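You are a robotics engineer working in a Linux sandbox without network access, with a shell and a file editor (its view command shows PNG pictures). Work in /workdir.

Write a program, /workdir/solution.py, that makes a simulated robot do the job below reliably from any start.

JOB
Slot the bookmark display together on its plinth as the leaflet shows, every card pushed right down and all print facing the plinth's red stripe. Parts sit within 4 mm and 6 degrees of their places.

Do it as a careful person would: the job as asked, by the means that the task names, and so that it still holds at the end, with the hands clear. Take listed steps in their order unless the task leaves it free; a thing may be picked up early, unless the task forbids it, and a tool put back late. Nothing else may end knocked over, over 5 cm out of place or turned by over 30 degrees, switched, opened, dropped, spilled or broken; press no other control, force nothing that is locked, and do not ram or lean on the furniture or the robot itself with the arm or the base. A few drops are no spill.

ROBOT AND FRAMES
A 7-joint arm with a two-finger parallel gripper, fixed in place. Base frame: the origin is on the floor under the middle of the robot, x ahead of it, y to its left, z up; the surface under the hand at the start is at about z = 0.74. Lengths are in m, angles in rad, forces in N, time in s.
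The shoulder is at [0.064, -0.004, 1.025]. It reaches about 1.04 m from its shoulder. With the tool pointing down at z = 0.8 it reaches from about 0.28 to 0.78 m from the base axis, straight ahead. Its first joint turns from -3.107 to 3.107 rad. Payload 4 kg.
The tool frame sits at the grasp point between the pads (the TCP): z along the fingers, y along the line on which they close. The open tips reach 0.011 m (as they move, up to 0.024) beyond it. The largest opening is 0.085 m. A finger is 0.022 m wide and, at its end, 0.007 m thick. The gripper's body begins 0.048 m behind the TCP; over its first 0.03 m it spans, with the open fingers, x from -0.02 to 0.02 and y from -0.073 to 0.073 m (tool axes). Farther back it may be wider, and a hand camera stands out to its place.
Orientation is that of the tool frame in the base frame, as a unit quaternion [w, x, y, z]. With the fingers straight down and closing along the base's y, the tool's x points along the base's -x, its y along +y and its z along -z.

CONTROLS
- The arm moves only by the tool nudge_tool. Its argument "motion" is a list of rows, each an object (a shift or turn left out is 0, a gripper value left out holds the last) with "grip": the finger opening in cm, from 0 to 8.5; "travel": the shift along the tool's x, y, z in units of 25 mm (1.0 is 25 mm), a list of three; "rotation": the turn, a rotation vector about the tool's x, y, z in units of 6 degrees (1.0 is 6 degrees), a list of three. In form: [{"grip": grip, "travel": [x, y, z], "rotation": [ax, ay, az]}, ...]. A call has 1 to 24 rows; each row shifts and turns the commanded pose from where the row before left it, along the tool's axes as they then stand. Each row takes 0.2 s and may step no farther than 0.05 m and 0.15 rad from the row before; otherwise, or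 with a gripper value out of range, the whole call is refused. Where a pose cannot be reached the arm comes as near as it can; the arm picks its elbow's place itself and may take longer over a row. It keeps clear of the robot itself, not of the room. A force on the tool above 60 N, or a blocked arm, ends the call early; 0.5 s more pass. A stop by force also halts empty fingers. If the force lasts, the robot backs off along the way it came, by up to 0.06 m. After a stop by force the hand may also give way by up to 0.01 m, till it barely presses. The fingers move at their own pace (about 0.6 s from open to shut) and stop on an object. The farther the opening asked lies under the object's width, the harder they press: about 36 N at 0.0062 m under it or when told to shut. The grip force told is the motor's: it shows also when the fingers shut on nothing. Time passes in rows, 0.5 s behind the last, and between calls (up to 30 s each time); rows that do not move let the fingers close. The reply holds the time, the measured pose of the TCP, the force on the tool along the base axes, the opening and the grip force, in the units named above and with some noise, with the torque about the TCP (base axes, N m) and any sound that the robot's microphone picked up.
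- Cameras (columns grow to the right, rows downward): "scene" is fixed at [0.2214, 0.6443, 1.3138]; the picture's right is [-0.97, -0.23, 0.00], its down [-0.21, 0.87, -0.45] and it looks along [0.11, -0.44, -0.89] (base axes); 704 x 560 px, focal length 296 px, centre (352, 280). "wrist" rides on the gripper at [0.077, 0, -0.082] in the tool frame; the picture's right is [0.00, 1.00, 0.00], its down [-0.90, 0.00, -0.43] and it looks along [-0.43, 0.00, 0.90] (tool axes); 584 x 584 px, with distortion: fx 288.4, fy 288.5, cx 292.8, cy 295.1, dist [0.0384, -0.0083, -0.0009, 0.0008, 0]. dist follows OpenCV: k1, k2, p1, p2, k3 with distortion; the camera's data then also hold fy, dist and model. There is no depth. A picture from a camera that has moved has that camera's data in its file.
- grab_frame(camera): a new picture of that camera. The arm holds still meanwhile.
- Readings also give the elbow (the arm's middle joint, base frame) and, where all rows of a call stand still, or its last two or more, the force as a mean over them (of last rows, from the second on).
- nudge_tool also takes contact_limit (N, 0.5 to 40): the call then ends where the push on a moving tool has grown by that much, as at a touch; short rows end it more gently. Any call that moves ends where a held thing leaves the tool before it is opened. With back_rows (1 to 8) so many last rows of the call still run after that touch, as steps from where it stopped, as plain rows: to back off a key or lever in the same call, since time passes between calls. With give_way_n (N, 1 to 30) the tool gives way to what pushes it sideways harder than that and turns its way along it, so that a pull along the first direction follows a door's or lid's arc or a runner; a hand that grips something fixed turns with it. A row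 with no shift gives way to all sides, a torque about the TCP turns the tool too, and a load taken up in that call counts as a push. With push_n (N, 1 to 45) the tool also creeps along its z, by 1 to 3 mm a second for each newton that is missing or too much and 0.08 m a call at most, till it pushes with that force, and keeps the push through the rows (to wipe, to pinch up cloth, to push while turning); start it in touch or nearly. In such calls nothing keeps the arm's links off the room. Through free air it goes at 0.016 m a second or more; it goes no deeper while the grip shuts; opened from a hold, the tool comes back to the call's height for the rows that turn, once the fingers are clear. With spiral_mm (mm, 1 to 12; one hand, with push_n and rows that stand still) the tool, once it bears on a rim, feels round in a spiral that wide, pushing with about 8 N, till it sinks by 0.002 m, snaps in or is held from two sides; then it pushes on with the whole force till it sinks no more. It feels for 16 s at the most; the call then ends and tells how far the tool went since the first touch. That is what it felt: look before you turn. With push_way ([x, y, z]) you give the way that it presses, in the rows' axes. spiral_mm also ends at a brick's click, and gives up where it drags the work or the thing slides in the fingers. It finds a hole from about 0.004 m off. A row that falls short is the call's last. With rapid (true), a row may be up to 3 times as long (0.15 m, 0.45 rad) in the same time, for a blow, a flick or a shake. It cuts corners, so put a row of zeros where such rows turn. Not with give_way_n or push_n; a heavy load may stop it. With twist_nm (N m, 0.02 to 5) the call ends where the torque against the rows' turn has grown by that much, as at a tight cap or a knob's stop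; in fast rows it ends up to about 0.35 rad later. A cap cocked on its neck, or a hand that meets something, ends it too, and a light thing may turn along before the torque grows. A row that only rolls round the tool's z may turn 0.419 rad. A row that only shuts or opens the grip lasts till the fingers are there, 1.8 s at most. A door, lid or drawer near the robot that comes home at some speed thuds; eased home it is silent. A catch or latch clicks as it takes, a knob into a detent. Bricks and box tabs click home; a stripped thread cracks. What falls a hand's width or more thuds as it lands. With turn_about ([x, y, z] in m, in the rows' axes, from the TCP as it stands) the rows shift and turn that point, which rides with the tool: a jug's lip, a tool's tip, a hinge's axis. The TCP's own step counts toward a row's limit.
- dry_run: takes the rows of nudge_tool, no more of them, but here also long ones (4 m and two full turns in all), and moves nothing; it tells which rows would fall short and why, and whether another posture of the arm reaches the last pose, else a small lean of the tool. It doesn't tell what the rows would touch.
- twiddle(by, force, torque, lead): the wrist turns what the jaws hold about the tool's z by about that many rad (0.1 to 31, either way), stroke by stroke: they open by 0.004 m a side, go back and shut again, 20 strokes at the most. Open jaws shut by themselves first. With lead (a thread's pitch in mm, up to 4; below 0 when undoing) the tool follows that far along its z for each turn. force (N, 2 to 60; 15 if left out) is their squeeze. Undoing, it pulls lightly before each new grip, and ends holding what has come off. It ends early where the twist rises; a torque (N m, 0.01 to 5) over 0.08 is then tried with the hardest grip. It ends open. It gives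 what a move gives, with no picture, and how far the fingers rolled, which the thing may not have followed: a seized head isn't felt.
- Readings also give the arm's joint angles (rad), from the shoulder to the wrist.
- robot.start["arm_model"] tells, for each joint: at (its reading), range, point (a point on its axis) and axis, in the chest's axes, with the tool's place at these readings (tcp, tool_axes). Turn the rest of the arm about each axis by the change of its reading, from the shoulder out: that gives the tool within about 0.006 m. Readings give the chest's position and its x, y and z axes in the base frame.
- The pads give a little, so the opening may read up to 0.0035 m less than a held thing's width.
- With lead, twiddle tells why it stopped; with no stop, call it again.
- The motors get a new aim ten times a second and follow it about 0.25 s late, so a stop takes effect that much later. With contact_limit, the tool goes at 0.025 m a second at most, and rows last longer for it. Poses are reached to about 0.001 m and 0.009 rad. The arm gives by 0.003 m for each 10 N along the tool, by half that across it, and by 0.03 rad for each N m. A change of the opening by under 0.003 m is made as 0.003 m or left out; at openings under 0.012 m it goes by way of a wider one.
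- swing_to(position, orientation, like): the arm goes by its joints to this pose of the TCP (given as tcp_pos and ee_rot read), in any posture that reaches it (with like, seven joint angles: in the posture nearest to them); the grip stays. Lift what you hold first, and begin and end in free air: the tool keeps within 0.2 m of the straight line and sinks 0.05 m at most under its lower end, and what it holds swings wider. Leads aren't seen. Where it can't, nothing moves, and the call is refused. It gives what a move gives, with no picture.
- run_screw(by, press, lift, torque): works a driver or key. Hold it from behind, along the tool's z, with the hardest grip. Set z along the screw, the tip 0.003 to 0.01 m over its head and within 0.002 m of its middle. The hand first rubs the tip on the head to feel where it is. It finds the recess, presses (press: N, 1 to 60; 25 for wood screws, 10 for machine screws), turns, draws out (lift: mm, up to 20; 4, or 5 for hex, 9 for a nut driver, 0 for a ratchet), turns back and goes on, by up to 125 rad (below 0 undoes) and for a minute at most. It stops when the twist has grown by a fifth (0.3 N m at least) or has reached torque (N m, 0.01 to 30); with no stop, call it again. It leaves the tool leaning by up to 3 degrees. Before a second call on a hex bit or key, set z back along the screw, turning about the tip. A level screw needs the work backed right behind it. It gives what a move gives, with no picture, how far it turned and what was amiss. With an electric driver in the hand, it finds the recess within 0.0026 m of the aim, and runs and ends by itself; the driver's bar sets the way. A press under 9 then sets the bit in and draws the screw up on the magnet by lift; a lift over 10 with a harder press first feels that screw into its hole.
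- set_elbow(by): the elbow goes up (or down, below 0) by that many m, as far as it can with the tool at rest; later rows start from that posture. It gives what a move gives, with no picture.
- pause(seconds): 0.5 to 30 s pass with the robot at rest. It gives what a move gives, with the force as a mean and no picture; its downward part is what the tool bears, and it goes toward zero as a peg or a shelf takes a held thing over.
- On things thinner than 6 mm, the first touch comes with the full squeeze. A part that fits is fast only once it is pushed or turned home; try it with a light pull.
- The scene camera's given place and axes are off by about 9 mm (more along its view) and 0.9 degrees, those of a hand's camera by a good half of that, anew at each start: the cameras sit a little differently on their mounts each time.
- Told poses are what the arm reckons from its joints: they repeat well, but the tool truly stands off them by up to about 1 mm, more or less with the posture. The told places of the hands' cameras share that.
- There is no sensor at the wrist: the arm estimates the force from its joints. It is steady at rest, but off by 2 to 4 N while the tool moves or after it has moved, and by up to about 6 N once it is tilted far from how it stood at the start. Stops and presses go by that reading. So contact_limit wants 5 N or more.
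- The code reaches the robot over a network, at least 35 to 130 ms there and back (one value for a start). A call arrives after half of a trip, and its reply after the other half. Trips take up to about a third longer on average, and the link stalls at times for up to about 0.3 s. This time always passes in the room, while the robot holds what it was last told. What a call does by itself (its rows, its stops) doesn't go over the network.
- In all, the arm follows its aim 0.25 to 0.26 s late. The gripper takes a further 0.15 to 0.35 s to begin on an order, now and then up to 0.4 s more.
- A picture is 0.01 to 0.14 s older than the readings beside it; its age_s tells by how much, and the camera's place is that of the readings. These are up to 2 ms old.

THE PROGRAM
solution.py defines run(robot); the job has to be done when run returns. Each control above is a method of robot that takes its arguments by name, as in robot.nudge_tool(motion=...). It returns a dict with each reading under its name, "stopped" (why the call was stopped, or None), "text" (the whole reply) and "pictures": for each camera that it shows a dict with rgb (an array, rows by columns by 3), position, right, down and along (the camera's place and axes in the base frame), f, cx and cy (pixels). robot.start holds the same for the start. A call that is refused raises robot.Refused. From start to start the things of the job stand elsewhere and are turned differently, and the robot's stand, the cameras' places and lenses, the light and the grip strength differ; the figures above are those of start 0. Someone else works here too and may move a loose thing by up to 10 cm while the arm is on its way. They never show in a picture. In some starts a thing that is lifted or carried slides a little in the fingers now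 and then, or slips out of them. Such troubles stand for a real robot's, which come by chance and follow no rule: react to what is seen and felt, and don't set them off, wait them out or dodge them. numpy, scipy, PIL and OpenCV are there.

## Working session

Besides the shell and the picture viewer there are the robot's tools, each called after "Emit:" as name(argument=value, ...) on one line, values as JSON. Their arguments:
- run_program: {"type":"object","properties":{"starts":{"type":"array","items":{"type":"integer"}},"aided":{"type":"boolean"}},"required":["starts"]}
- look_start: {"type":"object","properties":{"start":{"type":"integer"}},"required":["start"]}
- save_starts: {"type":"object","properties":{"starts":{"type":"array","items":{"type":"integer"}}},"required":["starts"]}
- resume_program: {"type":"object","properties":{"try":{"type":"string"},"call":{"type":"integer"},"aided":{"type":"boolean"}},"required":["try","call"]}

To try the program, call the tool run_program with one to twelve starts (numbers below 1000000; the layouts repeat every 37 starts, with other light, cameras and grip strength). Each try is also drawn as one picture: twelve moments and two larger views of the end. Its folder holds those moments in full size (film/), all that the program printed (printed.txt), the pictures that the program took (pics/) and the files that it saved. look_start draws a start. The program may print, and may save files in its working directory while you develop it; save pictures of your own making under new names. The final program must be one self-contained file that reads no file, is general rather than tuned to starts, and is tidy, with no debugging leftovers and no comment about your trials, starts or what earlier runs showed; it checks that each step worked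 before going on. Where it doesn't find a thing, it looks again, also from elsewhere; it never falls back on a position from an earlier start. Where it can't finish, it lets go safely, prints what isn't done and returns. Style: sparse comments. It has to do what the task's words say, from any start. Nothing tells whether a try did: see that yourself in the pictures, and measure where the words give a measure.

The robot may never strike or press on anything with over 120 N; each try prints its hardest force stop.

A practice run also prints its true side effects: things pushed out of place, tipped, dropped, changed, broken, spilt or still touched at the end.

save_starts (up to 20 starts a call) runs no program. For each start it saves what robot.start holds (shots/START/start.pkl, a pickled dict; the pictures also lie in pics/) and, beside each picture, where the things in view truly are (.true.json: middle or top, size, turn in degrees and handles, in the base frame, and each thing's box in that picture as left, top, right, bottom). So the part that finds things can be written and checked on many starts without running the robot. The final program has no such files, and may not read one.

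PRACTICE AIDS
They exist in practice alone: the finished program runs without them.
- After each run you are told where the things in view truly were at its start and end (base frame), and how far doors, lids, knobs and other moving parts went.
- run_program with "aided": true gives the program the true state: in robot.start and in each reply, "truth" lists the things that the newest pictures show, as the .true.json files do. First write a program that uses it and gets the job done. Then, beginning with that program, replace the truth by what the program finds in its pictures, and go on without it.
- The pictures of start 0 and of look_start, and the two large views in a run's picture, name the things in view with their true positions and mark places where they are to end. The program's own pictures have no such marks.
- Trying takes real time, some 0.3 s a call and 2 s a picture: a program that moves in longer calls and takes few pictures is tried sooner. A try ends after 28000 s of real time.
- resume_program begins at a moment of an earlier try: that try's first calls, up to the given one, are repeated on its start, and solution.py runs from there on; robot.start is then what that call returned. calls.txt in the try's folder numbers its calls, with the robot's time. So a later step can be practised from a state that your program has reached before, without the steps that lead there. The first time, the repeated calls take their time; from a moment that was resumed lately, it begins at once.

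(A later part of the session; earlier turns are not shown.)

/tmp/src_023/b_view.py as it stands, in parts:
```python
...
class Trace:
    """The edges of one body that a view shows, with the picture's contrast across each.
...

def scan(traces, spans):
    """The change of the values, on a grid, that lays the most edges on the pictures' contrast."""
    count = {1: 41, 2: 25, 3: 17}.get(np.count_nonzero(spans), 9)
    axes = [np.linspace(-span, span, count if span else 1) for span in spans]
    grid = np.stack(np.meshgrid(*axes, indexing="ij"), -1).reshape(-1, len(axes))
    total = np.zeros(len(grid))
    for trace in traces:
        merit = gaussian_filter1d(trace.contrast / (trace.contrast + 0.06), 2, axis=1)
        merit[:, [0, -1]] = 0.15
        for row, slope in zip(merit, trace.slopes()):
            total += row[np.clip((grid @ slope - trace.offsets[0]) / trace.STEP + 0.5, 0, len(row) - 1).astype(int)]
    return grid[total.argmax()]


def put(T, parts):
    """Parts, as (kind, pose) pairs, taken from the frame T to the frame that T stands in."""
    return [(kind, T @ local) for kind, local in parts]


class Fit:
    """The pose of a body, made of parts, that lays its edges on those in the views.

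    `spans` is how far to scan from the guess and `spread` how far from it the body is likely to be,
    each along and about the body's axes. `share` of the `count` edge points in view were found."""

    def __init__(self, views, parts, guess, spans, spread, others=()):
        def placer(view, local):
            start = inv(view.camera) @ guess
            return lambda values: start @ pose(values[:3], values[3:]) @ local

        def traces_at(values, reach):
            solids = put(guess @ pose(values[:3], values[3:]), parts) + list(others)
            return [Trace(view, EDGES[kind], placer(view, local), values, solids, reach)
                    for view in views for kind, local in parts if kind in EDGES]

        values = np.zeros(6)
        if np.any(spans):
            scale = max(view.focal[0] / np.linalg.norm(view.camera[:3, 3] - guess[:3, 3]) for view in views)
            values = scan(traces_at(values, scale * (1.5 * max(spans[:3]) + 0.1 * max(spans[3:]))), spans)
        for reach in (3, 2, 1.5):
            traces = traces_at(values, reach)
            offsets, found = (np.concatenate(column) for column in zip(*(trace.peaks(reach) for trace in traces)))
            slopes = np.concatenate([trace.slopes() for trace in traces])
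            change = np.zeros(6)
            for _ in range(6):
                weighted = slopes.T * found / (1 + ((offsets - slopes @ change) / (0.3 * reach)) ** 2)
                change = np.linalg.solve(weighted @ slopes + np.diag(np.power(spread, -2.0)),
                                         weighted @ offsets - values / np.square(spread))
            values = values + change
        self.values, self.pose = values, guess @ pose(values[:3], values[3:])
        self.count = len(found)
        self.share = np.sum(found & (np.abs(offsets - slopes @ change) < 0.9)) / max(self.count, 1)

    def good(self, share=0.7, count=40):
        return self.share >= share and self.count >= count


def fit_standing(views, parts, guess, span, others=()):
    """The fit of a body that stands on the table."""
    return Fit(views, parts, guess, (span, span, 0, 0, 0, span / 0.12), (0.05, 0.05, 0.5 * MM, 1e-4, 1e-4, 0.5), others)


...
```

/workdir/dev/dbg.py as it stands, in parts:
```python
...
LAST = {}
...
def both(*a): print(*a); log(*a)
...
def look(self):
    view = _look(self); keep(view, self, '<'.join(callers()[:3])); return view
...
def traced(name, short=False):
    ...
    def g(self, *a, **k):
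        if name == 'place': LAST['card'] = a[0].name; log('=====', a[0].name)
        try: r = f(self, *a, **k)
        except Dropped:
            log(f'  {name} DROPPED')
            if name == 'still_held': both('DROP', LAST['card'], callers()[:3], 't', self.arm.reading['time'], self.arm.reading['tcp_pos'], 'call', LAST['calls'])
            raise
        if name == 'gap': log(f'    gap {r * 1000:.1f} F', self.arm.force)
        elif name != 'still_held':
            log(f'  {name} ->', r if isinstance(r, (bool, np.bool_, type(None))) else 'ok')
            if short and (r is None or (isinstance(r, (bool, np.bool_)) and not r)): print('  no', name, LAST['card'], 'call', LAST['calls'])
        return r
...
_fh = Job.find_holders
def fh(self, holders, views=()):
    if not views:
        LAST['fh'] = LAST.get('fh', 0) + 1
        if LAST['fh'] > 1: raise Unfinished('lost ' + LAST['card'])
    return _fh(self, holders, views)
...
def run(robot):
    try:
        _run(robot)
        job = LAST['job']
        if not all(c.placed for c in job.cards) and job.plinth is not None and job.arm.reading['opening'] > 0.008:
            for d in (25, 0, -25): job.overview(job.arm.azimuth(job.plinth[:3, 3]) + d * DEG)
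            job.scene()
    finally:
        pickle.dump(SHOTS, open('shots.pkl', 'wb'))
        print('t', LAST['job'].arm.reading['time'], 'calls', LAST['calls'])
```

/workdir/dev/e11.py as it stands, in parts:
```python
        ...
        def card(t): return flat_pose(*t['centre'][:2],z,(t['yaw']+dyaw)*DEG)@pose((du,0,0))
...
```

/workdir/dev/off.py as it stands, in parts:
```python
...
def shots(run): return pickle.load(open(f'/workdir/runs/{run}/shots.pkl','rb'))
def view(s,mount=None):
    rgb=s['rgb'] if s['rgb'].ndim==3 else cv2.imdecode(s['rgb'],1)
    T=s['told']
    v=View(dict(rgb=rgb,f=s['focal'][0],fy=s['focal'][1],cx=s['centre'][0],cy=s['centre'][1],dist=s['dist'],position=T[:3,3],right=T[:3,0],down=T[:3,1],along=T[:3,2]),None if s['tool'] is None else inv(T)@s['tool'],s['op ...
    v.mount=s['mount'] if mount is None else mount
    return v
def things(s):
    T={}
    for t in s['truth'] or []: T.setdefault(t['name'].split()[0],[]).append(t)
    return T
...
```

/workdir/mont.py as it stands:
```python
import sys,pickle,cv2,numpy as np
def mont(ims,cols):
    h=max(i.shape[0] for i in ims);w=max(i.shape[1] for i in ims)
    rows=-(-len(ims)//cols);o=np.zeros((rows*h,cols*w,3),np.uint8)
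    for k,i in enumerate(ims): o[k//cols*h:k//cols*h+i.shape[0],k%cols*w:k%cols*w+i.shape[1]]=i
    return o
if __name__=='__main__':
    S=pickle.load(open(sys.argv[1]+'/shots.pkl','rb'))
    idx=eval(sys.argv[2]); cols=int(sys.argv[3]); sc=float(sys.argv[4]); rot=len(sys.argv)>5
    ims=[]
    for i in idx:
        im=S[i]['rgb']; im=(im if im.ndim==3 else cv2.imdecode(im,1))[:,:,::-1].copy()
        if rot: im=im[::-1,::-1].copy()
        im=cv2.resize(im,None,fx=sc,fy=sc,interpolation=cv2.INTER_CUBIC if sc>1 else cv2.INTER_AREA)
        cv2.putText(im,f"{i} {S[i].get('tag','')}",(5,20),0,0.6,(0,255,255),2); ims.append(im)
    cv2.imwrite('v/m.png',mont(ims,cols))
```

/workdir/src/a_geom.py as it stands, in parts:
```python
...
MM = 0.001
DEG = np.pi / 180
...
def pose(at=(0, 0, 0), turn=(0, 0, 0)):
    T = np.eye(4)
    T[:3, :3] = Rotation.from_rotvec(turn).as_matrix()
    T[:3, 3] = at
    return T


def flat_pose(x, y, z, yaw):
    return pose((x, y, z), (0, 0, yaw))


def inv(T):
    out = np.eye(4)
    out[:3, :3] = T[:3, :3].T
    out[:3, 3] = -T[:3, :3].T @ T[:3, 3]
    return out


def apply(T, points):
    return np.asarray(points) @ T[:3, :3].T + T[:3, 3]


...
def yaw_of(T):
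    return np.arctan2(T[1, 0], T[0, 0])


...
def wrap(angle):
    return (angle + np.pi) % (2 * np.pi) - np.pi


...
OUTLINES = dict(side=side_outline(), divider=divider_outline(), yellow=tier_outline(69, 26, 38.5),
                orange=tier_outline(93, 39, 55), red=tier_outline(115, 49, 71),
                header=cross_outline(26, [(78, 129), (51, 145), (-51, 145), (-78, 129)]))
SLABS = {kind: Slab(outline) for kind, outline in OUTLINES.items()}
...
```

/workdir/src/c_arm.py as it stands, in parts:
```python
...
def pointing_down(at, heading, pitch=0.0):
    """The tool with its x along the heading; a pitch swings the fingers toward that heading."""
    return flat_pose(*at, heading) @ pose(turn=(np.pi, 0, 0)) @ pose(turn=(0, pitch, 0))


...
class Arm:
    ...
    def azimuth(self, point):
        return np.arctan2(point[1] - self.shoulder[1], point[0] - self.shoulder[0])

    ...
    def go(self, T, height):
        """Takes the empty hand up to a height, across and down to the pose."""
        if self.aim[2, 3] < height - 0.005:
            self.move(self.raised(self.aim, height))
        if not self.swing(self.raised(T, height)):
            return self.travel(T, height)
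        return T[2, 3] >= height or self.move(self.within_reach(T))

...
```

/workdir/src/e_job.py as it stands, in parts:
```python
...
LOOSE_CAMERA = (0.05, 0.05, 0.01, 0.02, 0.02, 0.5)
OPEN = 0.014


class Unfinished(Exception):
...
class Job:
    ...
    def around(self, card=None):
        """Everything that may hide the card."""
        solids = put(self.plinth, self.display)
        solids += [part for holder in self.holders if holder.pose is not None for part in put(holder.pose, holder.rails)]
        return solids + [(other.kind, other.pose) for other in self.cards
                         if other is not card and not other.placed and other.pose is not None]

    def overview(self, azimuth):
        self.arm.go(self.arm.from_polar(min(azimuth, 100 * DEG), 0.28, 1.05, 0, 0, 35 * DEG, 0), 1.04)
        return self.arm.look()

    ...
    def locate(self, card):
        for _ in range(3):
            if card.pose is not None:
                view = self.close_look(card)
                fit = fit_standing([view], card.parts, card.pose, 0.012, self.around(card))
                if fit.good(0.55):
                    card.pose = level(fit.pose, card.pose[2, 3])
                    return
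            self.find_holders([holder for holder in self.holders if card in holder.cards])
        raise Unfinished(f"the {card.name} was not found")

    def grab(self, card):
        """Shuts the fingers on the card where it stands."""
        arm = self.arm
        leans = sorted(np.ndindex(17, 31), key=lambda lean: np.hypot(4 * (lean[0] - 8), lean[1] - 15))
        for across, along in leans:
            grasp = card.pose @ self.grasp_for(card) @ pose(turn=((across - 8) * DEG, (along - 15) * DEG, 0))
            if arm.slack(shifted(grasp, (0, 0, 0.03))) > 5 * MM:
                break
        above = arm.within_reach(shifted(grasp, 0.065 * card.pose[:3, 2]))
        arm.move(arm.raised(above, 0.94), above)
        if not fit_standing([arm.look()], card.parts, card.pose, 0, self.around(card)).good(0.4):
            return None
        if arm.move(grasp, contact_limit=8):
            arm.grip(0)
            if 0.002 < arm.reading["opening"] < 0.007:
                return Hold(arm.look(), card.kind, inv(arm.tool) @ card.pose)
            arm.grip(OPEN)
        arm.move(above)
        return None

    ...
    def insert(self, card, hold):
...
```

View /workdir/v/m.png

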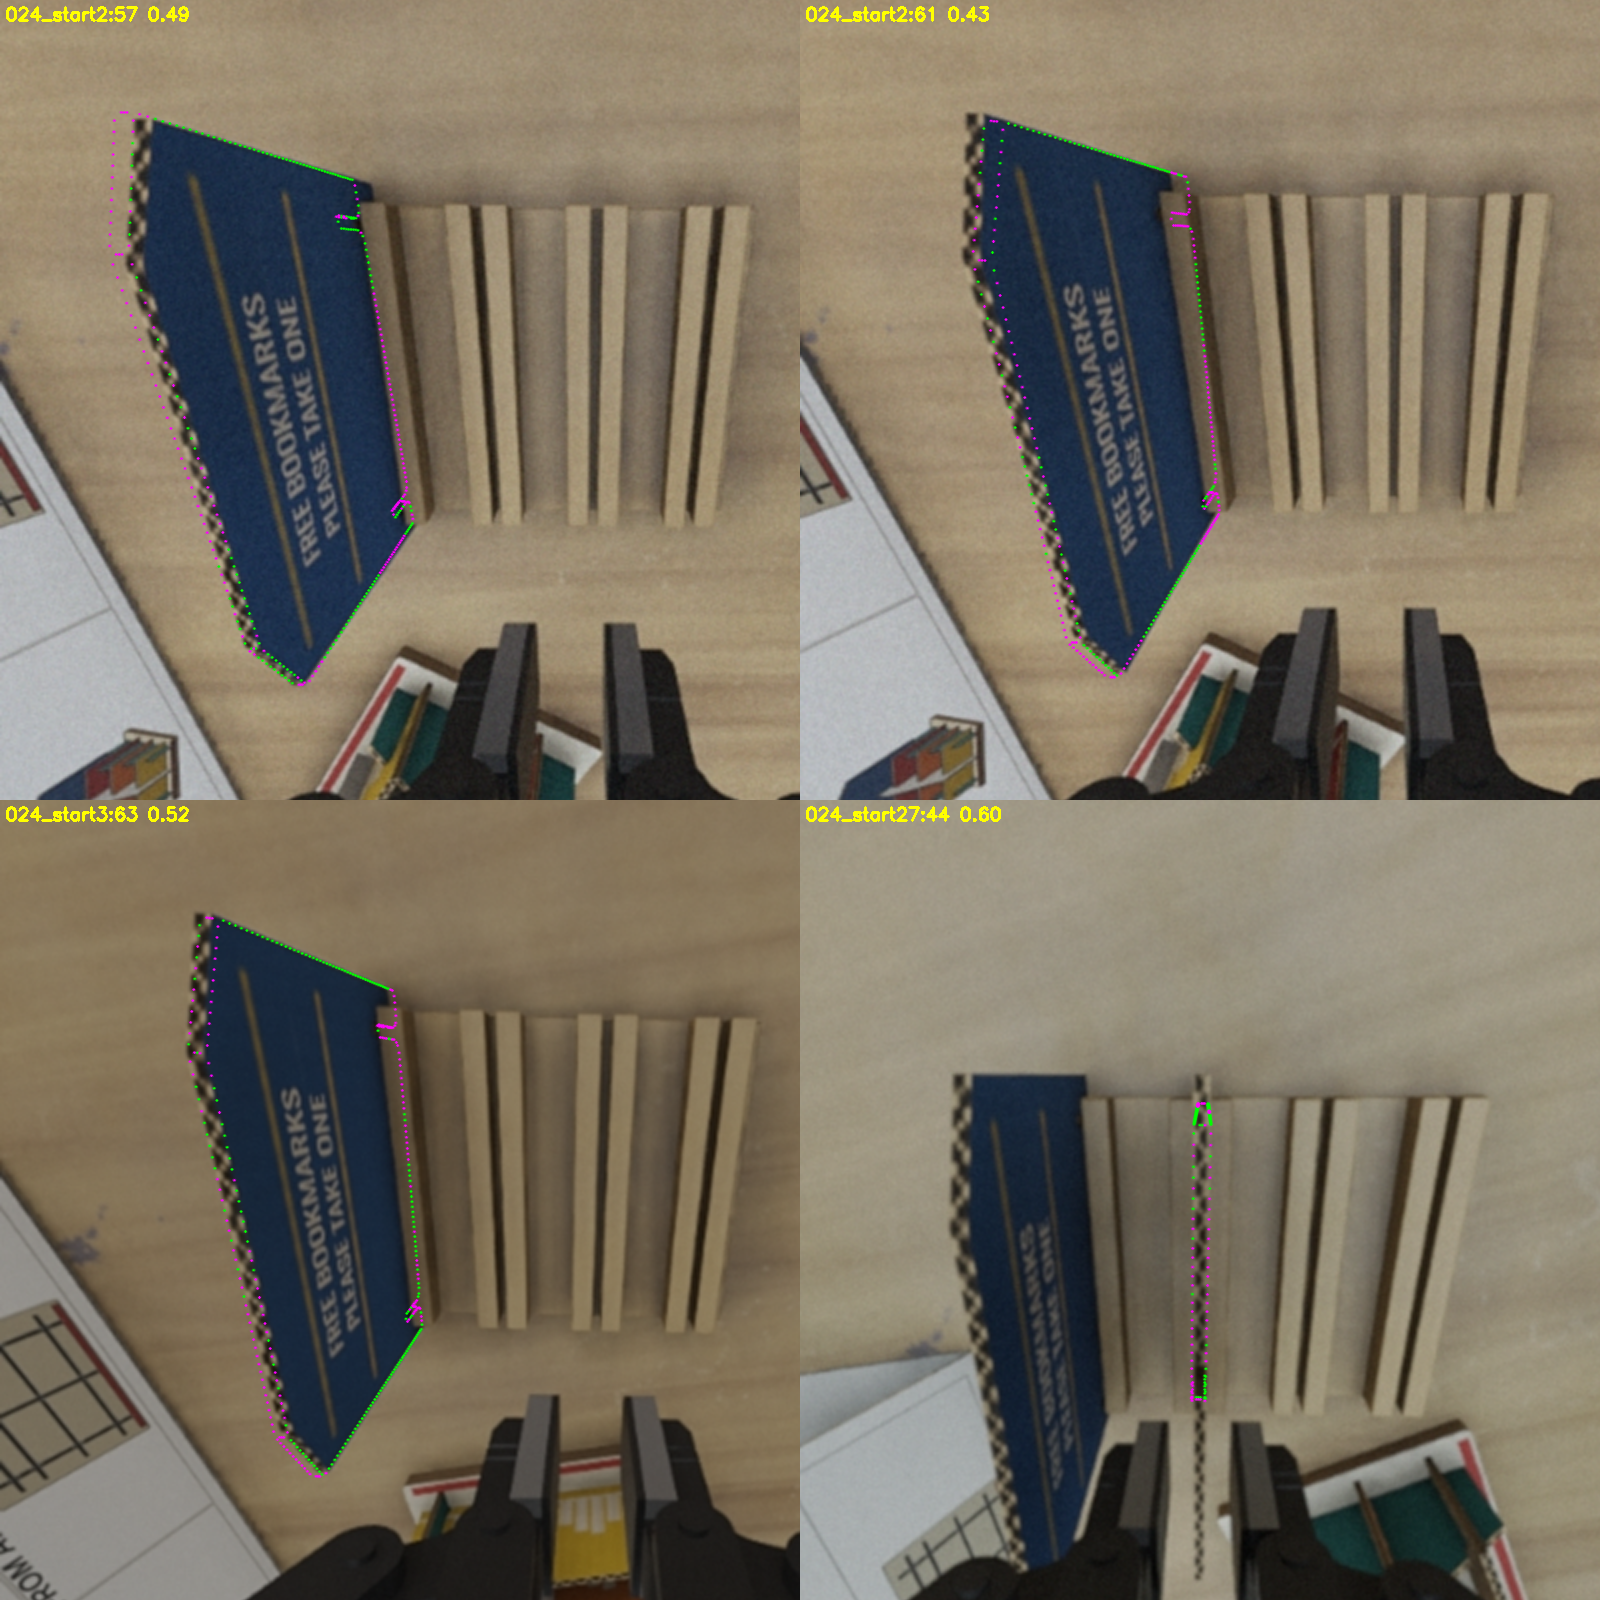

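```bash
cd /workdir && cat > /tmp/t20.py <<'E'
exec(open('/workdir/dev/off.py').read())
from multiprocessing import Pool
import os
def cases(run):
    S=shots(run); out=[]
    for i,s in enumerate(S):
        if s['tag'].startswith('close_look<locate'):
            kind=s['card'].split()[0]
            idx=[j for j,(k,p,pl) in enumerate(s['cards']) if k==kind and not pl][0]
            T=s['cards'][idx][1]
            mid=np.insert((SLABS[kind].outline.min(0)+SLABS[kind].outline.max(0))/2,1,0)
            ts=things(s).get(kind,[])
            if not ts: continue
            t=min(ts,key=lambda t:np.linalg.norm(t['centre']-apply(T,mid)))
            if np.linalg.norm(t['centre']-apply(T,mid))>0.012: continue
            others=[(k,p) for j,(k,p,pl) in enumerate(s['cards']) if j!=idx and p is not None]
            for h,ys in zip(s['holders'],((-55,0,55),(-72,-24,24,72))): others+=[('rails',h@pose((0,y*MM,0))) for y in ys]
            v=view(s); rng=np.random.default_rng(i)
            for rep in range(2):
                G=T@flat_pose(*rng.uniform(-6*MM,6*MM,2),0,rng.uniform(-3,3)*DEG) if rep else T
                t0=time.time()
                fit=FIT(v,kind,G,others)
                e=(apply(inv(fit.pose),t['centre'])-mid)*1000
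                yaw=wrap((t['yaw']+(90 if kind in('side','divider') else 0))*DEG-yaw_of(fit.pose))/DEG
                out.append((run,i,kind,fit.share,*e,yaw,np.degrees(np.arccos(min(fit.pose[2,2],1))),t.get('tilt',0),time.time()-t0))
    return out
def FIT(v,kind,G,others):
    if sys.argv[1]=='old': return fit_standing([v],[(kind,np.eye(4))],G,0.012,others)
    return Fit([v],[(kind,np.eye(4))],G,(0.012,0.012,0,0.035,0,0.1),(0.05,0.05,0.5*MM,0.02,1e-4,0.5),others)
runs=[r.split('/')[-1] for r in sorted(glob.glob('/workdir/runs/02[3-9]_*'))]
with Pool(os.cpu_count()) as p: R=sum(p.map(cases,runs),[])
for k in OUTLINES:
    a=np.array([r[3:] for r in R if r[2]==k])
    print(k,len(a),'share min/med',a[:,0].min().round(2),np.median(a[:,0]).round(2),'rms',np.sqrt((a[:,1:5]**2).mean(0)),'max',np.abs(a[:,1:5]).max(0),'tilt err',np.abs(a[:,5]-a[:,6]).max().round(1),'t',a[:,7].mean().round(2))
for r in sorted(R,key=lambda r:r[3])[:6]: print(r[:3],np.array(r[3:]))
E
nproc; export OMP_NUM_THREADS=1 OPENBLAS_NUM_THREADS=1; python3 /tmp/t20.py old
python3 - <<'E'
p='/workdir/src/b_view.py'; s=open(p).read()
a=s.index('def scan('); b=s.index('def put(')
s=s[:a]+'''def scan(traces, spans):
    """The change of the values, within the spans, that lays the most edges on the pictures' contrast."""
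    contrast = np.concatenate([trace.contrast for trace in traces])
    every = len(contrast) // 600 + 1
    merit = np.float32(contrast / (contrast + 0.06))[::every]
    slopes = np.float32(np.concatenate([trace.slopes() for trace in traces])[::every] * spans)
    random = np.random.default_rng(0)

    def totals(trials, blur):
        table = gaussian_filter1d(merit, blur / Trace.STEP, axis=1)
        table[:, [0, -1]] = 0.15
        at = np.clip((np.float32(trials) @ slopes.T - traces[0].offsets[0]) / Trace.STEP + 0.5, 0, table.shape[1] - 1)
        return table[np.arange(len(table)), at.astype(int)].sum(-1)

    best = random.uniform(-1, 1, (6000, len(spans)))
    best = best[np.argsort(-totals(best, 2))[:40]]
    for size in (3, 2, 1.5, 1, 0.7, 0.5):
        shape = np.linalg.cholesky(np.linalg.inv(slopes.T @ slopes / max(len(slopes), 1) / size ** 2 + 9 * np.eye(len(spans))))
        steps = random.normal(0, 0.5, (40, len(spans))) @ shape.T
        trials = np.clip(best[:, None] + np.vstack([0 * spans, steps]), -1, 1)
        total = totals(trials, max(0.5 * size, 0.5))
        best = trials[np.arange(len(best)), total.argmax(1)]
    return best[total.max(1).argmax()] * spans


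'''+s[b:]
s=s.replace("0.1 * max(spans[3:]))), spans)","0.1 * max(spans[3:]))), np.array(spans))")
open(p,'w').write(s)
E
python3 /tmp/t20.py old; python3 /tmp/t20.py new
```

```text
2
side 62 share min/med 0.69 0.91 rms [0.75 0.8  0.49 0.41] max [1.69 2.26 0.9  0.8 ] tilt err 0.0 t 0.05
divider 26 share min/med 0.76 0.86 rms [0.62 0.76 0.24 0.38] max [1.18 1.18 0.39 0.72] tilt err 0.0 t 0.04
yellow 26 share min/med 0.51 0.85 rms [0.61 0.84 0.96 0.45] max [1.59 3.53 1.22 1.59] tilt err 0.0 t 0.03
orange 28 share min/med 0.72 0.9 rms [0.63 0.52 1.56 0.4 ] max [1.4  0.91 2.31 1.3 ] tilt err 1.0 t 0.04
red 28 share min/med 0.73 0.82 rms [0.62 0.61 1.3  0.28] max [1.51 1.12 2.21 0.67] tilt err 1.0 t 0.04
header 30 share min/med 0.46 0.79 rms [0.95 0.95 0.85 0.92] max [2.39 1.83 1.71 2.15] tilt err 2.0 t 0.03
('024_start2', 66, 'header') [0.46 2.39 1.83 0.09 2.15 0.   1.   0.04]
('024_start2', 61, 'header') [0.49 2.37 1.78 0.18 2.08 0.   1.   0.03]
('024_start2', 66, 'header') [0.49 1.93 0.9  0.1  1.21 0.   1.   0.04]
('024_start7', 25, 'yellow') [ 0.51  1.57 -3.53  0.37 -0.46  0.    0.    0.03]
('024_start2', 61, 'header') [0.52 2.19 1.3  0.13 1.67 0.   1.   0.03]
('024_start27', 25, 'yellow') [ 0.55  0.47 -0.19  0.13 -0.38  0.    0.    0.03]
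side 62 share min/med 0.69 0.91 rms [0.75 0.79 0.49 0.41] max [1.69 2.26 0.88 0.8 ] tilt err 0.0 t 0.08
divider 26 share min/med 0.76 0.86 rms [0.62 0.76 0.24 0.38] max [1.18 1.18 0.39 0.72] tilt err 0.0 t 0.06
yellow 26 share min/med 0.48 0.84 rms [0.52 0.53 0.95 0.53] max [1.58 1.34 1.21 1.51] tilt err 0.0 t 0.05
orange 28 share min/med 0.8 0.9 rms [0.64 0.52 1.67 0.36] max [1.47 0.92 2.18 1.08] tilt err 1.0 t 0.06
red 28 share min/med 0.72 0.82 rms [0.61 0.55 1.3  0.28] max [1.39 1.07 1.84 0.63] tilt err 1.0 t 0.07
header 30 share min/med 0.48 0.82 rms [0.91 0.82 1.01 0.68] max [2.14 1.54 1.71 1.65] tilt err 2.0 t 0.05
('024_start27', 25, 'yellow') [ 0.48  0.28  0.33  0.45 -1.25  0.    0.    0.05]
('024_start2', 66, 'header') [0.48 2.08 1.17 0.09 1.54 0.   1.   0.05]
('024_start2', 66, 'header') [0.49 2.14 1.26 0.07 1.65 0.   1.   0.05]
('023_start27', 25, 'yellow') [ 0.49 -0.15  0.41  0.28 -1.51  0.    0.    0.05]
('024_start27', 25, 'yellow') [ 0.5   0.35  0.41  0.47 -1.12  0.    0.    0.05]
('024_start2', 61, 'header') [0.52 2.09 1.05 0.08 1.47 0.   1.   0.05]
side 62 share min/med 0.71 0.9 rms [0.74 0.85 0.33 0.66] max [1.62 2.37 0.61 1.54] tilt err 2.6 t 0.08
divider 26 share min/med 0.76 0.86 rms [0.63 0.76 0.19 0.42] max [1.18 1.23 0.32 0.87] tilt err 0.3 t 0.06
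yellow 26 share min/med 0.53 0.84 rms [0.55 0.57 0.86 0.5 ] max [1.61 1.44 1.02 1.66] tilt err 1.3 t 0.05
orange 28 share min/med 0.82 0.88 rms [0.63 0.46 1.37 0.27] max [1.54 1.03 1.66 0.76] tilt err 1.0 t 0.06
red 28 share min/med 0.73 0.83 rms [0.59 0.55 1.26 0.19] max [1.41 1.09 1.65 0.42] tilt err 1.1 t 0.08
header 30 share min/med 0.8 0.83 rms [0.66 0.65 0.84 0.39] max [1.14 1.39 1.17 0.7 ] tilt err 0.7 t 0.05
('024_start27', 25, 'yellow') [ 0.53  0.02 -0.37  0.52 -1.37  1.04  0.    0.05]
('023_start27', 25, 'yellow') [ 0.61 -0.78 -0.94  0.89 -1.66  1.33  0.    0.05]
('024_start27', 9, 'side') [0.71 1.61 0.54 0.41 1.27 2.31 0.   0.08]
('024_start27', 9, 'side') [0.72 1.62 0.5  0.43 1.23 2.22 0.   0.08]
('024_start27', 25, 'yellow') [ 0.72  0.57  0.51  0.98 -0.16  1.    0.    0.05]
('023_start27', 41, 'red') [ 0.73 -0.03 -0.39  1.02 -0.34  1.39  1.    0.07]
```

```bash
cd /workdir && python3 - <<'E'
p='/workdir/src/e_job.py'; s=open(p).read()
s=s.replace("fit = fit_standing([view], card.parts, card.pose, 0.012, self.around(card))\n                if fit.good(0.55):","fit = Fit([view], card.parts, card.pose, (0.012, 0.012, 0, 0.03, 0, 0.1), IN_GROOVE, self.around(card))\n                if fit.good(0.5):")
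s=s.replace("OPEN = 0.014\n","IN_GROOVE = (0.05, 0.05, 0.5 * MM, 0.005, 1e-4, 0.5)\nOPEN = 0.014\n")
s=s.replace("self.around(card)).good(0.4):","self.around(card)).good(0.25):")
open(p,'w').write(s)
p='/workdir/dev/dbg.py'; s=open(p).read()
s=s.replace("            if name == 'still_held': both(","            if name == 'still_held': LAST['drop'] = self.arm.tool; both(")
s=s.replace('''        if LAST['fh'] > 1: raise Unfinished('lost ' + LAST['card'])''','''        if LAST['fh'] > 1 or 'drop' in LAST:
            _fh(self, [], views)
            raise Unfinished('lost ' + LAST['card'])''')
s=s.replace('''            for d in (25, 0, -25): job.overview(job.arm.azimuth(job.plinth[:3, 3]) + d * DEG)
''','''            if 'drop' in LAST:
                at = LAST['drop'][:3, 3]
                for h in (100, 0, -100):
                    job.arm.go(pointing_down((*at[:2], 1.0), job.arm.azimuth(at) + h * DEG) @ pose((-0.05, 0, 0)), 1.0); job.arm.look()
''')
open(p,'w').write(s)
E
./mk
```

```text
(no output)
```

Emit:
run_program(starts=[11,12,13,14,15,16,17,18,20,21,22,23], aided=true)

```text
start 11: the program ran to its end; ended at 407 s after 220 calls; force stops 0; side effects: none; picture: runs/025_start11/film.png
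truly, at the start (base frame, m): display plinth middle [0.44, 0.423, 0.746], turned 63.0 degrees; yellow tier card middle [0.501, 0.203, 0.781], turned -53.0 degrees; orange tier card middle [0.539, 0.231, 0.793], turned -53.0 degrees; red tier card middle [0.578, 0.26, 0.804], turned -53.0 degrees; header card middle [0.616, 0.289, 0.818], turned -53.0 degrees; side card middle [0.29, 0.564, 0.809], turned -77.0 degrees; side card middle [0.265, 0.672, 0.809], turned -77.0 degrees; divider card middle [0.268, 0.616, 0.813], turned -77.0 degrees; grooved card holder middle [0.278, 0.618, 0.753], turned 13.0 degrees
truly, at the end (base frame, m): display plinth middle [0.443, 0.419, 0.746], turned 66.0 degrees; yellow tier card middle [0.487, 0.399, 0.787], turned 66.0 degrees; orange tier card middle [0.452, 0.415, 0.799], turned 66.0 degrees; red tier card middle [0.417, 0.43, 0.81], turned 66.0 degrees; header card middle [0.399, 0.439, 0.88], turned 66.0 degrees; side card middle [0.468, 0.476, 0.804], turned 66.0 degrees; side card middle [0.418, 0.362, 0.804], turned 66.0 degrees; divider card middle [0.453, 0.415, 0.819], turned 66.0 degrees; grooved card holder middle [0.56, 0.247, 0.753], turned -53.0 degrees; bookmark display leaflet middle [0.615, 0.651, 0.873], turned -46.0 degrees; grooved card holder middle [0.278, 0.617, 0.753], turned 14.0 degrees
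  feel side card 1
  no lift orange tier call 114
  feel red tier
  no press red tier call 160
t 407.3 calls 220

start 12: the program ran to its end; ended at 346 s after 196 calls; force stops 0; side effects: none; picture: runs/025_start12/film.png
truly, at the start (base frame, m): display plinth middle [0.411, 0.418, 0.746], turned -148.0 degrees; yellow tier card middle [0.576, 0.221, 0.781], turned -24.0 degrees; orange tier card middle [0.596, 0.265, 0.793], turned -24.0 degrees; red tier card middle [0.616, 0.309, 0.804], turned -24.0 degrees; header card middle [0.636, 0.352, 0.818], turned -24.0 degrees; side card middle [0.279, 0.501, 0.809], turned -57.0 degrees; side card middle [0.219, 0.593, 0.809], turned -57.0 degrees; divider card middle [0.241, 0.542, 0.813], turned -57.0 degrees; grooved card holder middle [0.606, 0.287, 0.753], turned -24.0 degrees
truly, at the end (base frame, m): display plinth middle [0.411, 0.419, 0.746], turned -148.0 degrees; yellow tier card middle [0.385, 0.46, 0.787], turned -148.0 degrees; orange tier card middle [0.406, 0.427, 0.799], turned -148.0 degrees; red tier card middle [0.426, 0.395, 0.81], turned -148.0 degrees; header card middle [0.437, 0.378, 0.88], turned -148.0 degrees; side card middle [0.359, 0.386, 0.804], turned -148.0 degrees; side card middle [0.463, 0.452, 0.804], turned -148.0 degrees; divider card middle [0.406, 0.428, 0.819], turned -148.0 degrees; grooved card holder middle [0.249, 0.546, 0.753], turned 33.0 degrees; grooved card holder middle [0.606, 0.287, 0.753], turned -24.0 degrees; bookmark display leaflet middle [0.637, 0.662, 0.873], turned -53.0 degrees
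t 345.7 calls 196

start 13: the program ran to its end; ended at 385 s after 196 calls; force stops 0; side effects: none; picture: runs/025_start13/film.png
truly, at the start (base frame, m): display plinth middle [0.373, 0.494, 0.746], turned -47.0 degrees; yellow tier card middle [0.548, 0.326, 0.781], turned -24.0 degrees; orange tier card middle [0.568, 0.37, 0.793], turned -24.0 degrees; red tier card middle [0.588, 0.414, 0.804], turned -24.0 degrees; header card middle [0.607, 0.458, 0.818], turned -24.0 degrees; side card middle [0.225, 0.564, 0.809], turned -69.0 degrees; side card middle [0.185, 0.667, 0.809], turned -69.0 degrees; divider card middle [0.196, 0.612, 0.813], turned -69.0 degrees; grooved card holder middle [0.578, 0.392, 0.753], turned -24.0 degrees; bookmark display leaflet middle [0.663, 0.644, 0.873], turned -48.0 degrees
truly, at the end (base frame, m): display plinth middle [0.374, 0.489, 0.746], turned -49.0 degrees; yellow tier card middle [0.338, 0.458, 0.787], turned -49.0 degrees; orange tier card middle [0.367, 0.483, 0.799], turned -49.0 degrees; red tier card middle [0.396, 0.508, 0.81], turned -49.0 degrees; header card middle [0.411, 0.521, 0.88], turned -49.0 degrees; side card middle [0.415, 0.442, 0.804], turned -49.0 degrees; side card middle [0.333, 0.536, 0.804], turned -49.0 degrees; divider card middle [0.366, 0.482, 0.819], turned -50.0 degrees; grooved card holder middle [0.578, 0.393, 0.753], turned -24.0 degrees; grooved card holder middle [0.205, 0.615, 0.753], turned 21.0 degrees; bookmark display leaflet middle [0.663, 0.644, 0.873], turned -48.0 degrees
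  feel red tier
  feel header
t 385.1 calls 196

start 14: the program ran to its end; ended at 342 s after 195 calls; force stops 0; side effects: none; picture: runs/025_start14/film.png
truly, at the start (base frame, m): display plinth middle [0.42, 0.407, 0.746], turned -123.0 degrees; yellow tier card middle [0.647, 0.118, 0.781], turned -16.0 degrees; orange tier card middle [0.66, 0.164, 0.793], turned -16.0 degrees; red tier card middle [0.673, 0.21, 0.804], turned -16.0 degrees; header card middle [0.686, 0.257, 0.818], turned -16.0 degrees; side card middle [0.329, 0.499, 0.809], turned -43.0 degrees; side card middle [0.248, 0.574, 0.809], turned -43.0 degrees; divider card middle [0.282, 0.529, 0.813], turned -43.0 degrees; grooved card holder middle [0.666, 0.187, 0.753], turned -16.0 degrees; grooved card holder middle [0.289, 0.537, 0.753], turned 47.0 degrees
truly, at the end (base frame, m): display plinth middle [0.42, 0.409, 0.746], turned -124.0 degrees; yellow tier card middle [0.38, 0.437, 0.787], turned -124.0 degrees; orange tier card middle [0.412, 0.415, 0.799], turned -124.0 degrees; red tier card middle [0.443, 0.394, 0.81], turned -124.0 degrees; header card middle [0.46, 0.383, 0.88], turned -124.0 degrees; side card middle [0.385, 0.358, 0.804], turned -124.0 degrees; side card middle [0.454, 0.461, 0.804], turned -124.0 degrees; divider card middle [0.411, 0.416, 0.819], turned -124.0 degrees; grooved card holder middle [0.289, 0.536, 0.753], turned 46.0 degrees; bookmark display leaflet middle [0.638, 0.637, 0.873], turned -49.0 degrees
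t 341.5 calls 195

start 15: the program ran to its end; ended at 337 s after 196 calls; force stops 0; side effects: none; picture: runs/025_start15/film.png
truly, at the start (base frame, m): display plinth middle [0.459, 0.368, 0.746], turned -122.0 degrees; yellow tier card middle [0.515, 0.101, 0.781], turned -27.0 degrees; orange tier card middle [0.537, 0.144, 0.793], turned -27.0 degrees; red tier card middle [0.559, 0.186, 0.804], turned -27.0 degrees; header card middle [0.58, 0.229, 0.818], turned -27.0 degrees; side card middle [0.357, 0.537, 0.809], turned -36.0 degrees; side card middle [0.268, 0.601, 0.809], turned -36.0 degrees; divider card middle [0.307, 0.561, 0.813], turned -36.0 degrees; grooved card holder middle [0.548, 0.165, 0.753], turned -27.0 degrees; bookmark display leaflet middle [0.65, 0.551, 0.873], turned -52.0 degrees; grooved card holder middle [0.313, 0.569, 0.753], turned 54.0 degrees
truly, at the end (base frame, m): display plinth middle [0.459, 0.367, 0.746], turned -121.0 degrees; yellow tier card middle [0.418, 0.392, 0.787], turned -121.0 degrees; orange tier card middle [0.451, 0.372, 0.799], turned -121.0 degrees; red tier card middle [0.484, 0.352, 0.81], turned -121.0 degrees; header card middle [0.501, 0.342, 0.88], turned -121.0 degrees; side card middle [0.427, 0.314, 0.804], turned -121.0 degrees; side card middle [0.491, 0.42, 0.804], turned -121.0 degrees; divider card middle [0.45, 0.372, 0.819], turned -121.0 degrees; grooved card holder middle [0.313, 0.569, 0.753], turned 54.0 degrees; bookmark display leaflet middle [0.65, 0.551, 0.873], turned -52.0 degrees; grooved card holder middle [0.548, 0.165, 0.753], turned -27.0 degrees
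t 336.8 calls 196

start 16: the program ran to its end; ended at 305 s after 191 calls; force stops 0; side effects: none; picture: runs/025_start16/film.png
truly, at the start (base frame, m): display plinth middle [0.427, 0.398, 0.746], turned -34.0 degrees; yellow tier card middle [0.498, 0.204, 0.781], turned -66.0 degrees; orange tier card middle [0.542, 0.223, 0.793], turned -66.0 degrees; red tier card middle [0.586, 0.242, 0.804], turned -66.0 degrees; header card middle [0.63, 0.262, 0.818], turned -66.0 degrees; side card middle [0.261, 0.555, 0.809], turned -35.0 degrees; side card middle [0.171, 0.618, 0.809], turned -35.0 degrees; divider card middle [0.211, 0.578, 0.813], turned -35.0 degrees; grooved card holder middle [0.564, 0.233, 0.753], turned -66.0 degrees; bookmark display leaflet middle [0.623, 0.513, 0.873], turned -47.0 degrees
truly, at the end (base frame, m): display plinth middle [0.428, 0.397, 0.746], turned -34.0 degrees; yellow tier card middle [0.401, 0.358, 0.787], turned -34.0 degrees; orange tier card middle [0.423, 0.39, 0.799], turned -34.0 degrees; red tier card middle [0.444, 0.422, 0.81], turned -34.0 degrees; header card middle [0.455, 0.438, 0.88], turned -33.0 degrees; side card middle [0.48, 0.363, 0.804], turned -34.0 degrees; side card middle [0.376, 0.432, 0.804], turned -34.0 degrees; divider card middle [0.422, 0.389, 0.819], turned -34.0 degrees; bookmark display leaflet middle [0.623, 0.513, 0.873], turned -47.0 degrees; grooved card holder middle [0.564, 0.233, 0.753], turned -67.0 degrees; grooved card holder middle [0.216, 0.586, 0.753], turned 55.0 degrees
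t 305.3 calls 191

start 17: the program ran to its end; ended at 352 s after 206 calls; force stops 0; side effects: none; picture: runs/025_start17/film.png
truly, at the start (base frame, m): display plinth middle [0.429, 0.392, 0.746], turned -137.0 degrees; yellow tier card middle [0.514, 0.226, 0.781], turned -56.0 degrees; orange tier card middle [0.554, 0.253, 0.793], turned -56.0 degrees; red tier card middle [0.594, 0.279, 0.804], turned -56.0 degrees; header card middle [0.633, 0.306, 0.818], turned -56.0 degrees; side card middle [0.299, 0.549, 0.809], turned -39.0 degrees; side card middle [0.213, 0.618, 0.809], turned -39.0 degrees; divider card middle [0.249, 0.576, 0.813], turned -39.0 degrees; grooved card holder middle [0.574, 0.266, 0.753], turned -56.0 degrees; bookmark display leaflet middle [0.587, 0.603, 0.873], turned -53.0 degrees
truly, at the end (base frame, m): display plinth middle [0.428, 0.392, 0.746], turned -138.0 degrees; yellow tier card middle [0.396, 0.427, 0.787], turned -138.0 degrees; orange tier card middle [0.422, 0.398, 0.799], turned -138.0 degrees; red tier card middle [0.448, 0.37, 0.81], turned -138.0 degrees; header card middle [0.461, 0.356, 0.88], turned -138.0 degrees; side card middle [0.382, 0.35, 0.804], turned -138.0 degrees; side card middle [0.474, 0.433, 0.804], turned -138.0 degrees; divider card middle [0.422, 0.399, 0.819], turned -138.0 degrees; bookmark display leaflet middle [0.587, 0.603, 0.873], turned -53.0 degrees; grooved card holder middle [0.256, 0.583, 0.753], turned 51.0 degrees; grooved card holder middle [0.574, 0.267, 0.753], turned -57.0 degrees
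  no lift side card 1 call 37
t 351.5 calls 206

start 18: the program ran to its end; ended at 350 s after 196 calls; force stops 0; side effects: none; picture: runs/025_start18/film.png
truly, at the start (base frame, m): display plinth middle [0.344, 0.482, 0.746], turned -143.0 degrees; yellow tier card middle [0.406, 0.283, 0.781], turned -43.0 degrees; orange tier card middle [0.439, 0.318, 0.793], turned -43.0 degrees; red tier card middle [0.471, 0.354, 0.804], turned -43.0 degrees; header card middle [0.504, 0.389, 0.818], turned -43.0 degrees; side card middle [0.241, 0.609, 0.809], turned -67.0 degrees; side card middle [0.198, 0.71, 0.809], turned -67.0 degrees; divider card middle [0.21, 0.656, 0.813], turned -67.0 degrees; grooved card holder middle [0.22, 0.66, 0.753], turned 23.0 degrees
truly, at the end (base frame, m): display plinth middle [0.344, 0.482, 0.746], turned -143.0 degrees; yellow tier card middle [0.316, 0.52, 0.787], turned -143.0 degrees; orange tier card middle [0.339, 0.489, 0.799], turned -143.0 degrees; red tier card middle [0.362, 0.458, 0.81], turned -143.0 degrees; header card middle [0.374, 0.443, 0.88], turned -143.0 degrees; side card middle [0.295, 0.445, 0.804], turned -143.0 degrees; side card middle [0.394, 0.519, 0.804], turned -143.0 degrees; divider card middle [0.339, 0.49, 0.819], turned -143.0 degrees; grooved card holder middle [0.22, 0.66, 0.753], turned 23.0 degrees; grooved card holder middle [0.455, 0.336, 0.753], turned -43.0 degrees; bookmark display leaflet middle [0.579, 0.672, 0.873], turned -29.0 degrees
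t 350.1 calls 196

start 20: the program ran to its end; ended at 308 s after 193 calls; force stops 0; side effects: none; picture: runs/025_start20/film.png
truly, at the start (base frame, m): display plinth middle [0.298, 0.393, 0.746], turned -43.0 degrees; yellow tier card middle [0.463, 0.213, 0.781], turned -52.0 degrees; orange tier card middle [0.501, 0.242, 0.793], turned -52.0 degrees; red tier card middle [0.539, 0.272, 0.804], turned -52.0 degrees; header card middle [0.577, 0.301, 0.818], turned -52.0 degrees; side card middle [0.163, 0.443, 0.809], turned -45.0 degrees; side card middle [0.086, 0.521, 0.809], turned -45.0 degrees; divider card middle [0.118, 0.475, 0.813], turned -45.0 degrees; grooved card holder middle [0.125, 0.482, 0.753], turned 45.0 degrees; grooved card holder middle [0.52, 0.257, 0.753], turned -52.0 degrees; bookmark display leaflet middle [0.496, 0.662, 0.873], turned -56.0 degrees
truly, at the end (base frame, m): display plinth middle [0.298, 0.392, 0.746], turned -43.0 degrees; yellow tier card middle [0.265, 0.357, 0.787], turned -43.0 degrees; orange tier card middle [0.292, 0.386, 0.799], turned -43.0 degrees; red tier card middle [0.318, 0.413, 0.81], turned -43.0 degrees; header card middle [0.332, 0.429, 0.88], turned -43.0 degrees; side card middle [0.343, 0.35, 0.804], turned -43.0 degrees; side card middle [0.253, 0.435, 0.804], turned -43.0 degrees; divider card middle [0.291, 0.385, 0.819], turned -44.0 degrees; grooved card holder middle [0.126, 0.48, 0.753], turned 44.0 degrees; grooved card holder middle [0.52, 0.257, 0.753], turned -53.0 degrees; bookmark display leaflet middle [0.496, 0.662, 0.873], turned -56.0 degrees
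  feel divider
t 307.9 calls 193

start 21: the program ran to its end; ended at 366 s after 199 calls; force stops 0; side effects: none; picture: runs/025_start21/film.png
truly, at the start (base frame, m): display plinth middle [0.46, 0.324, 0.746], turned 73.0 degrees; yellow tier card middle [0.493, 0.083, 0.781], turned -72.0 degrees; orange tier card middle [0.538, 0.098, 0.793], turned -72.0 degrees; red tier card middle [0.584, 0.113, 0.804], turned -72.0 degrees; header card middle [0.629, 0.128, 0.818], turned -72.0 degrees; side card middle [0.289, 0.407, 0.809], turned -50.0 degrees; side card middle [0.218, 0.491, 0.809], turned -50.0 degrees; divider card middle [0.246, 0.442, 0.813], turned -50.0 degrees; grooved card holder middle [0.254, 0.449, 0.753], turned 40.0 degrees
truly, at the end (base frame, m): display plinth middle [0.462, 0.325, 0.746], turned 75.0 degrees; yellow tier card middle [0.508, 0.313, 0.787], turned 75.0 degrees; orange tier card middle [0.47, 0.323, 0.799], turned 75.0 degrees; red tier card middle [0.434, 0.332, 0.81], turned 75.0 degrees; header card middle [0.415, 0.338, 0.88], turned 75.0 degrees; side card middle [0.478, 0.385, 0.804], turned 75.0 degrees; side card middle [0.446, 0.265, 0.804], turned 75.0 degrees; divider card middle [0.471, 0.323, 0.819], turned 75.0 degrees; bookmark display leaflet middle [0.655, 0.476, 0.873], turned -49.0 degrees; grooved card holder middle [0.561, 0.106, 0.753], turned -71.0 degrees; grooved card holder middle [0.254, 0.447, 0.753], turned 41.0 degrees
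t 365.9 calls 199

start 22: the program ran to its end; ended at 360 s after 192 calls; force stops 0; side effects: none; picture: runs/025_start22/film.png
truly, at the start (base frame, m): display plinth middle [0.385, 0.293, 0.746], turned -49.0 degrees; yellow tier card middle [0.545, 0.126, 0.781], turned -51.0 degrees; orange tier card middle [0.582, 0.156, 0.793], turned -51.0 degrees; red tier card middle [0.619, 0.187, 0.804], turned -51.0 degrees; header card middle [0.656, 0.217, 0.818], turned -51.0 degrees; side card middle [0.232, 0.381, 0.809], turned -31.0 degrees; side card middle [0.139, 0.438, 0.809], turned -31.0 degrees; divider card middle [0.18, 0.401, 0.813], turned -31.0 degrees; grooved card holder middle [0.185, 0.409, 0.753], turned 59.0 degrees
truly, at the end (base frame, m): display plinth middle [0.385, 0.292, 0.746], turned -49.0 degrees; yellow tier card middle [0.349, 0.261, 0.787], turned -49.0 degrees; orange tier card middle [0.379, 0.286, 0.799], turned -48.0 degrees; red tier card middle [0.407, 0.311, 0.81], turned -48.0 degrees; header card middle [0.422, 0.325, 0.88], turned -48.0 degrees; side card middle [0.427, 0.246, 0.804], turned -49.0 degrees; side card middle [0.344, 0.339, 0.804], turned -49.0 degrees; divider card middle [0.378, 0.285, 0.819], turned -49.0 degrees; grooved card holder middle [0.6, 0.171, 0.753], turned -50.0 degrees; grooved card holder middle [0.186, 0.409, 0.753], turned 59.0 degrees; bookmark display leaflet middle [0.621, 0.509, 0.873], turned -57.0 degrees
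t 359.6 calls 192

start 23: the program ran to its end; ended at 323 s after 194 calls; force stops 0; side effects: none; picture: runs/025_start23/film.png
truly, at the start (base frame, m): display plinth middle [0.39, 0.496, 0.746], turned -43.0 degrees; yellow tier card middle [0.449, 0.224, 0.781], turned -67.0 degrees; orange tier card middle [0.494, 0.243, 0.793], turned -67.0 degrees; red tier card middle [0.538, 0.262, 0.804], turned -67.0 degrees; header card middle [0.582, 0.281, 0.818], turned -67.0 degrees; side card middle [0.268, 0.558, 0.809], turned -43.0 degrees; side card middle [0.188, 0.633, 0.809], turned -43.0 degrees; divider card middle [0.222, 0.588, 0.813], turned -43.0 degrees; grooved card holder middle [0.516, 0.252, 0.753], turned -67.0 degrees
truly, at the end (base frame, m): display plinth middle [0.394, 0.491, 0.746], turned -43.0 degrees; yellow tier card middle [0.362, 0.457, 0.787], turned -43.0 degrees; orange tier card middle [0.388, 0.485, 0.799], turned -43.0 degrees; red tier card middle [0.414, 0.513, 0.81], turned -43.0 degrees; header card middle [0.427, 0.528, 0.88], turned -43.0 degrees; side card middle [0.44, 0.449, 0.804], turned -43.0 degrees; side card middle [0.349, 0.534, 0.804], turned -43.0 degrees; divider card middle [0.388, 0.485, 0.819], turned -43.0 degrees; bookmark display leaflet middle [0.496, 0.661, 0.873], turned -44.0 degrees; grooved card holder middle [0.229, 0.595, 0.753], turned 47.0 degrees; grooved card holder middle [0.516, 0.252, 0.753], turned -67.0 degrees
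  feel orange tier
t 323.0 calls 194
```

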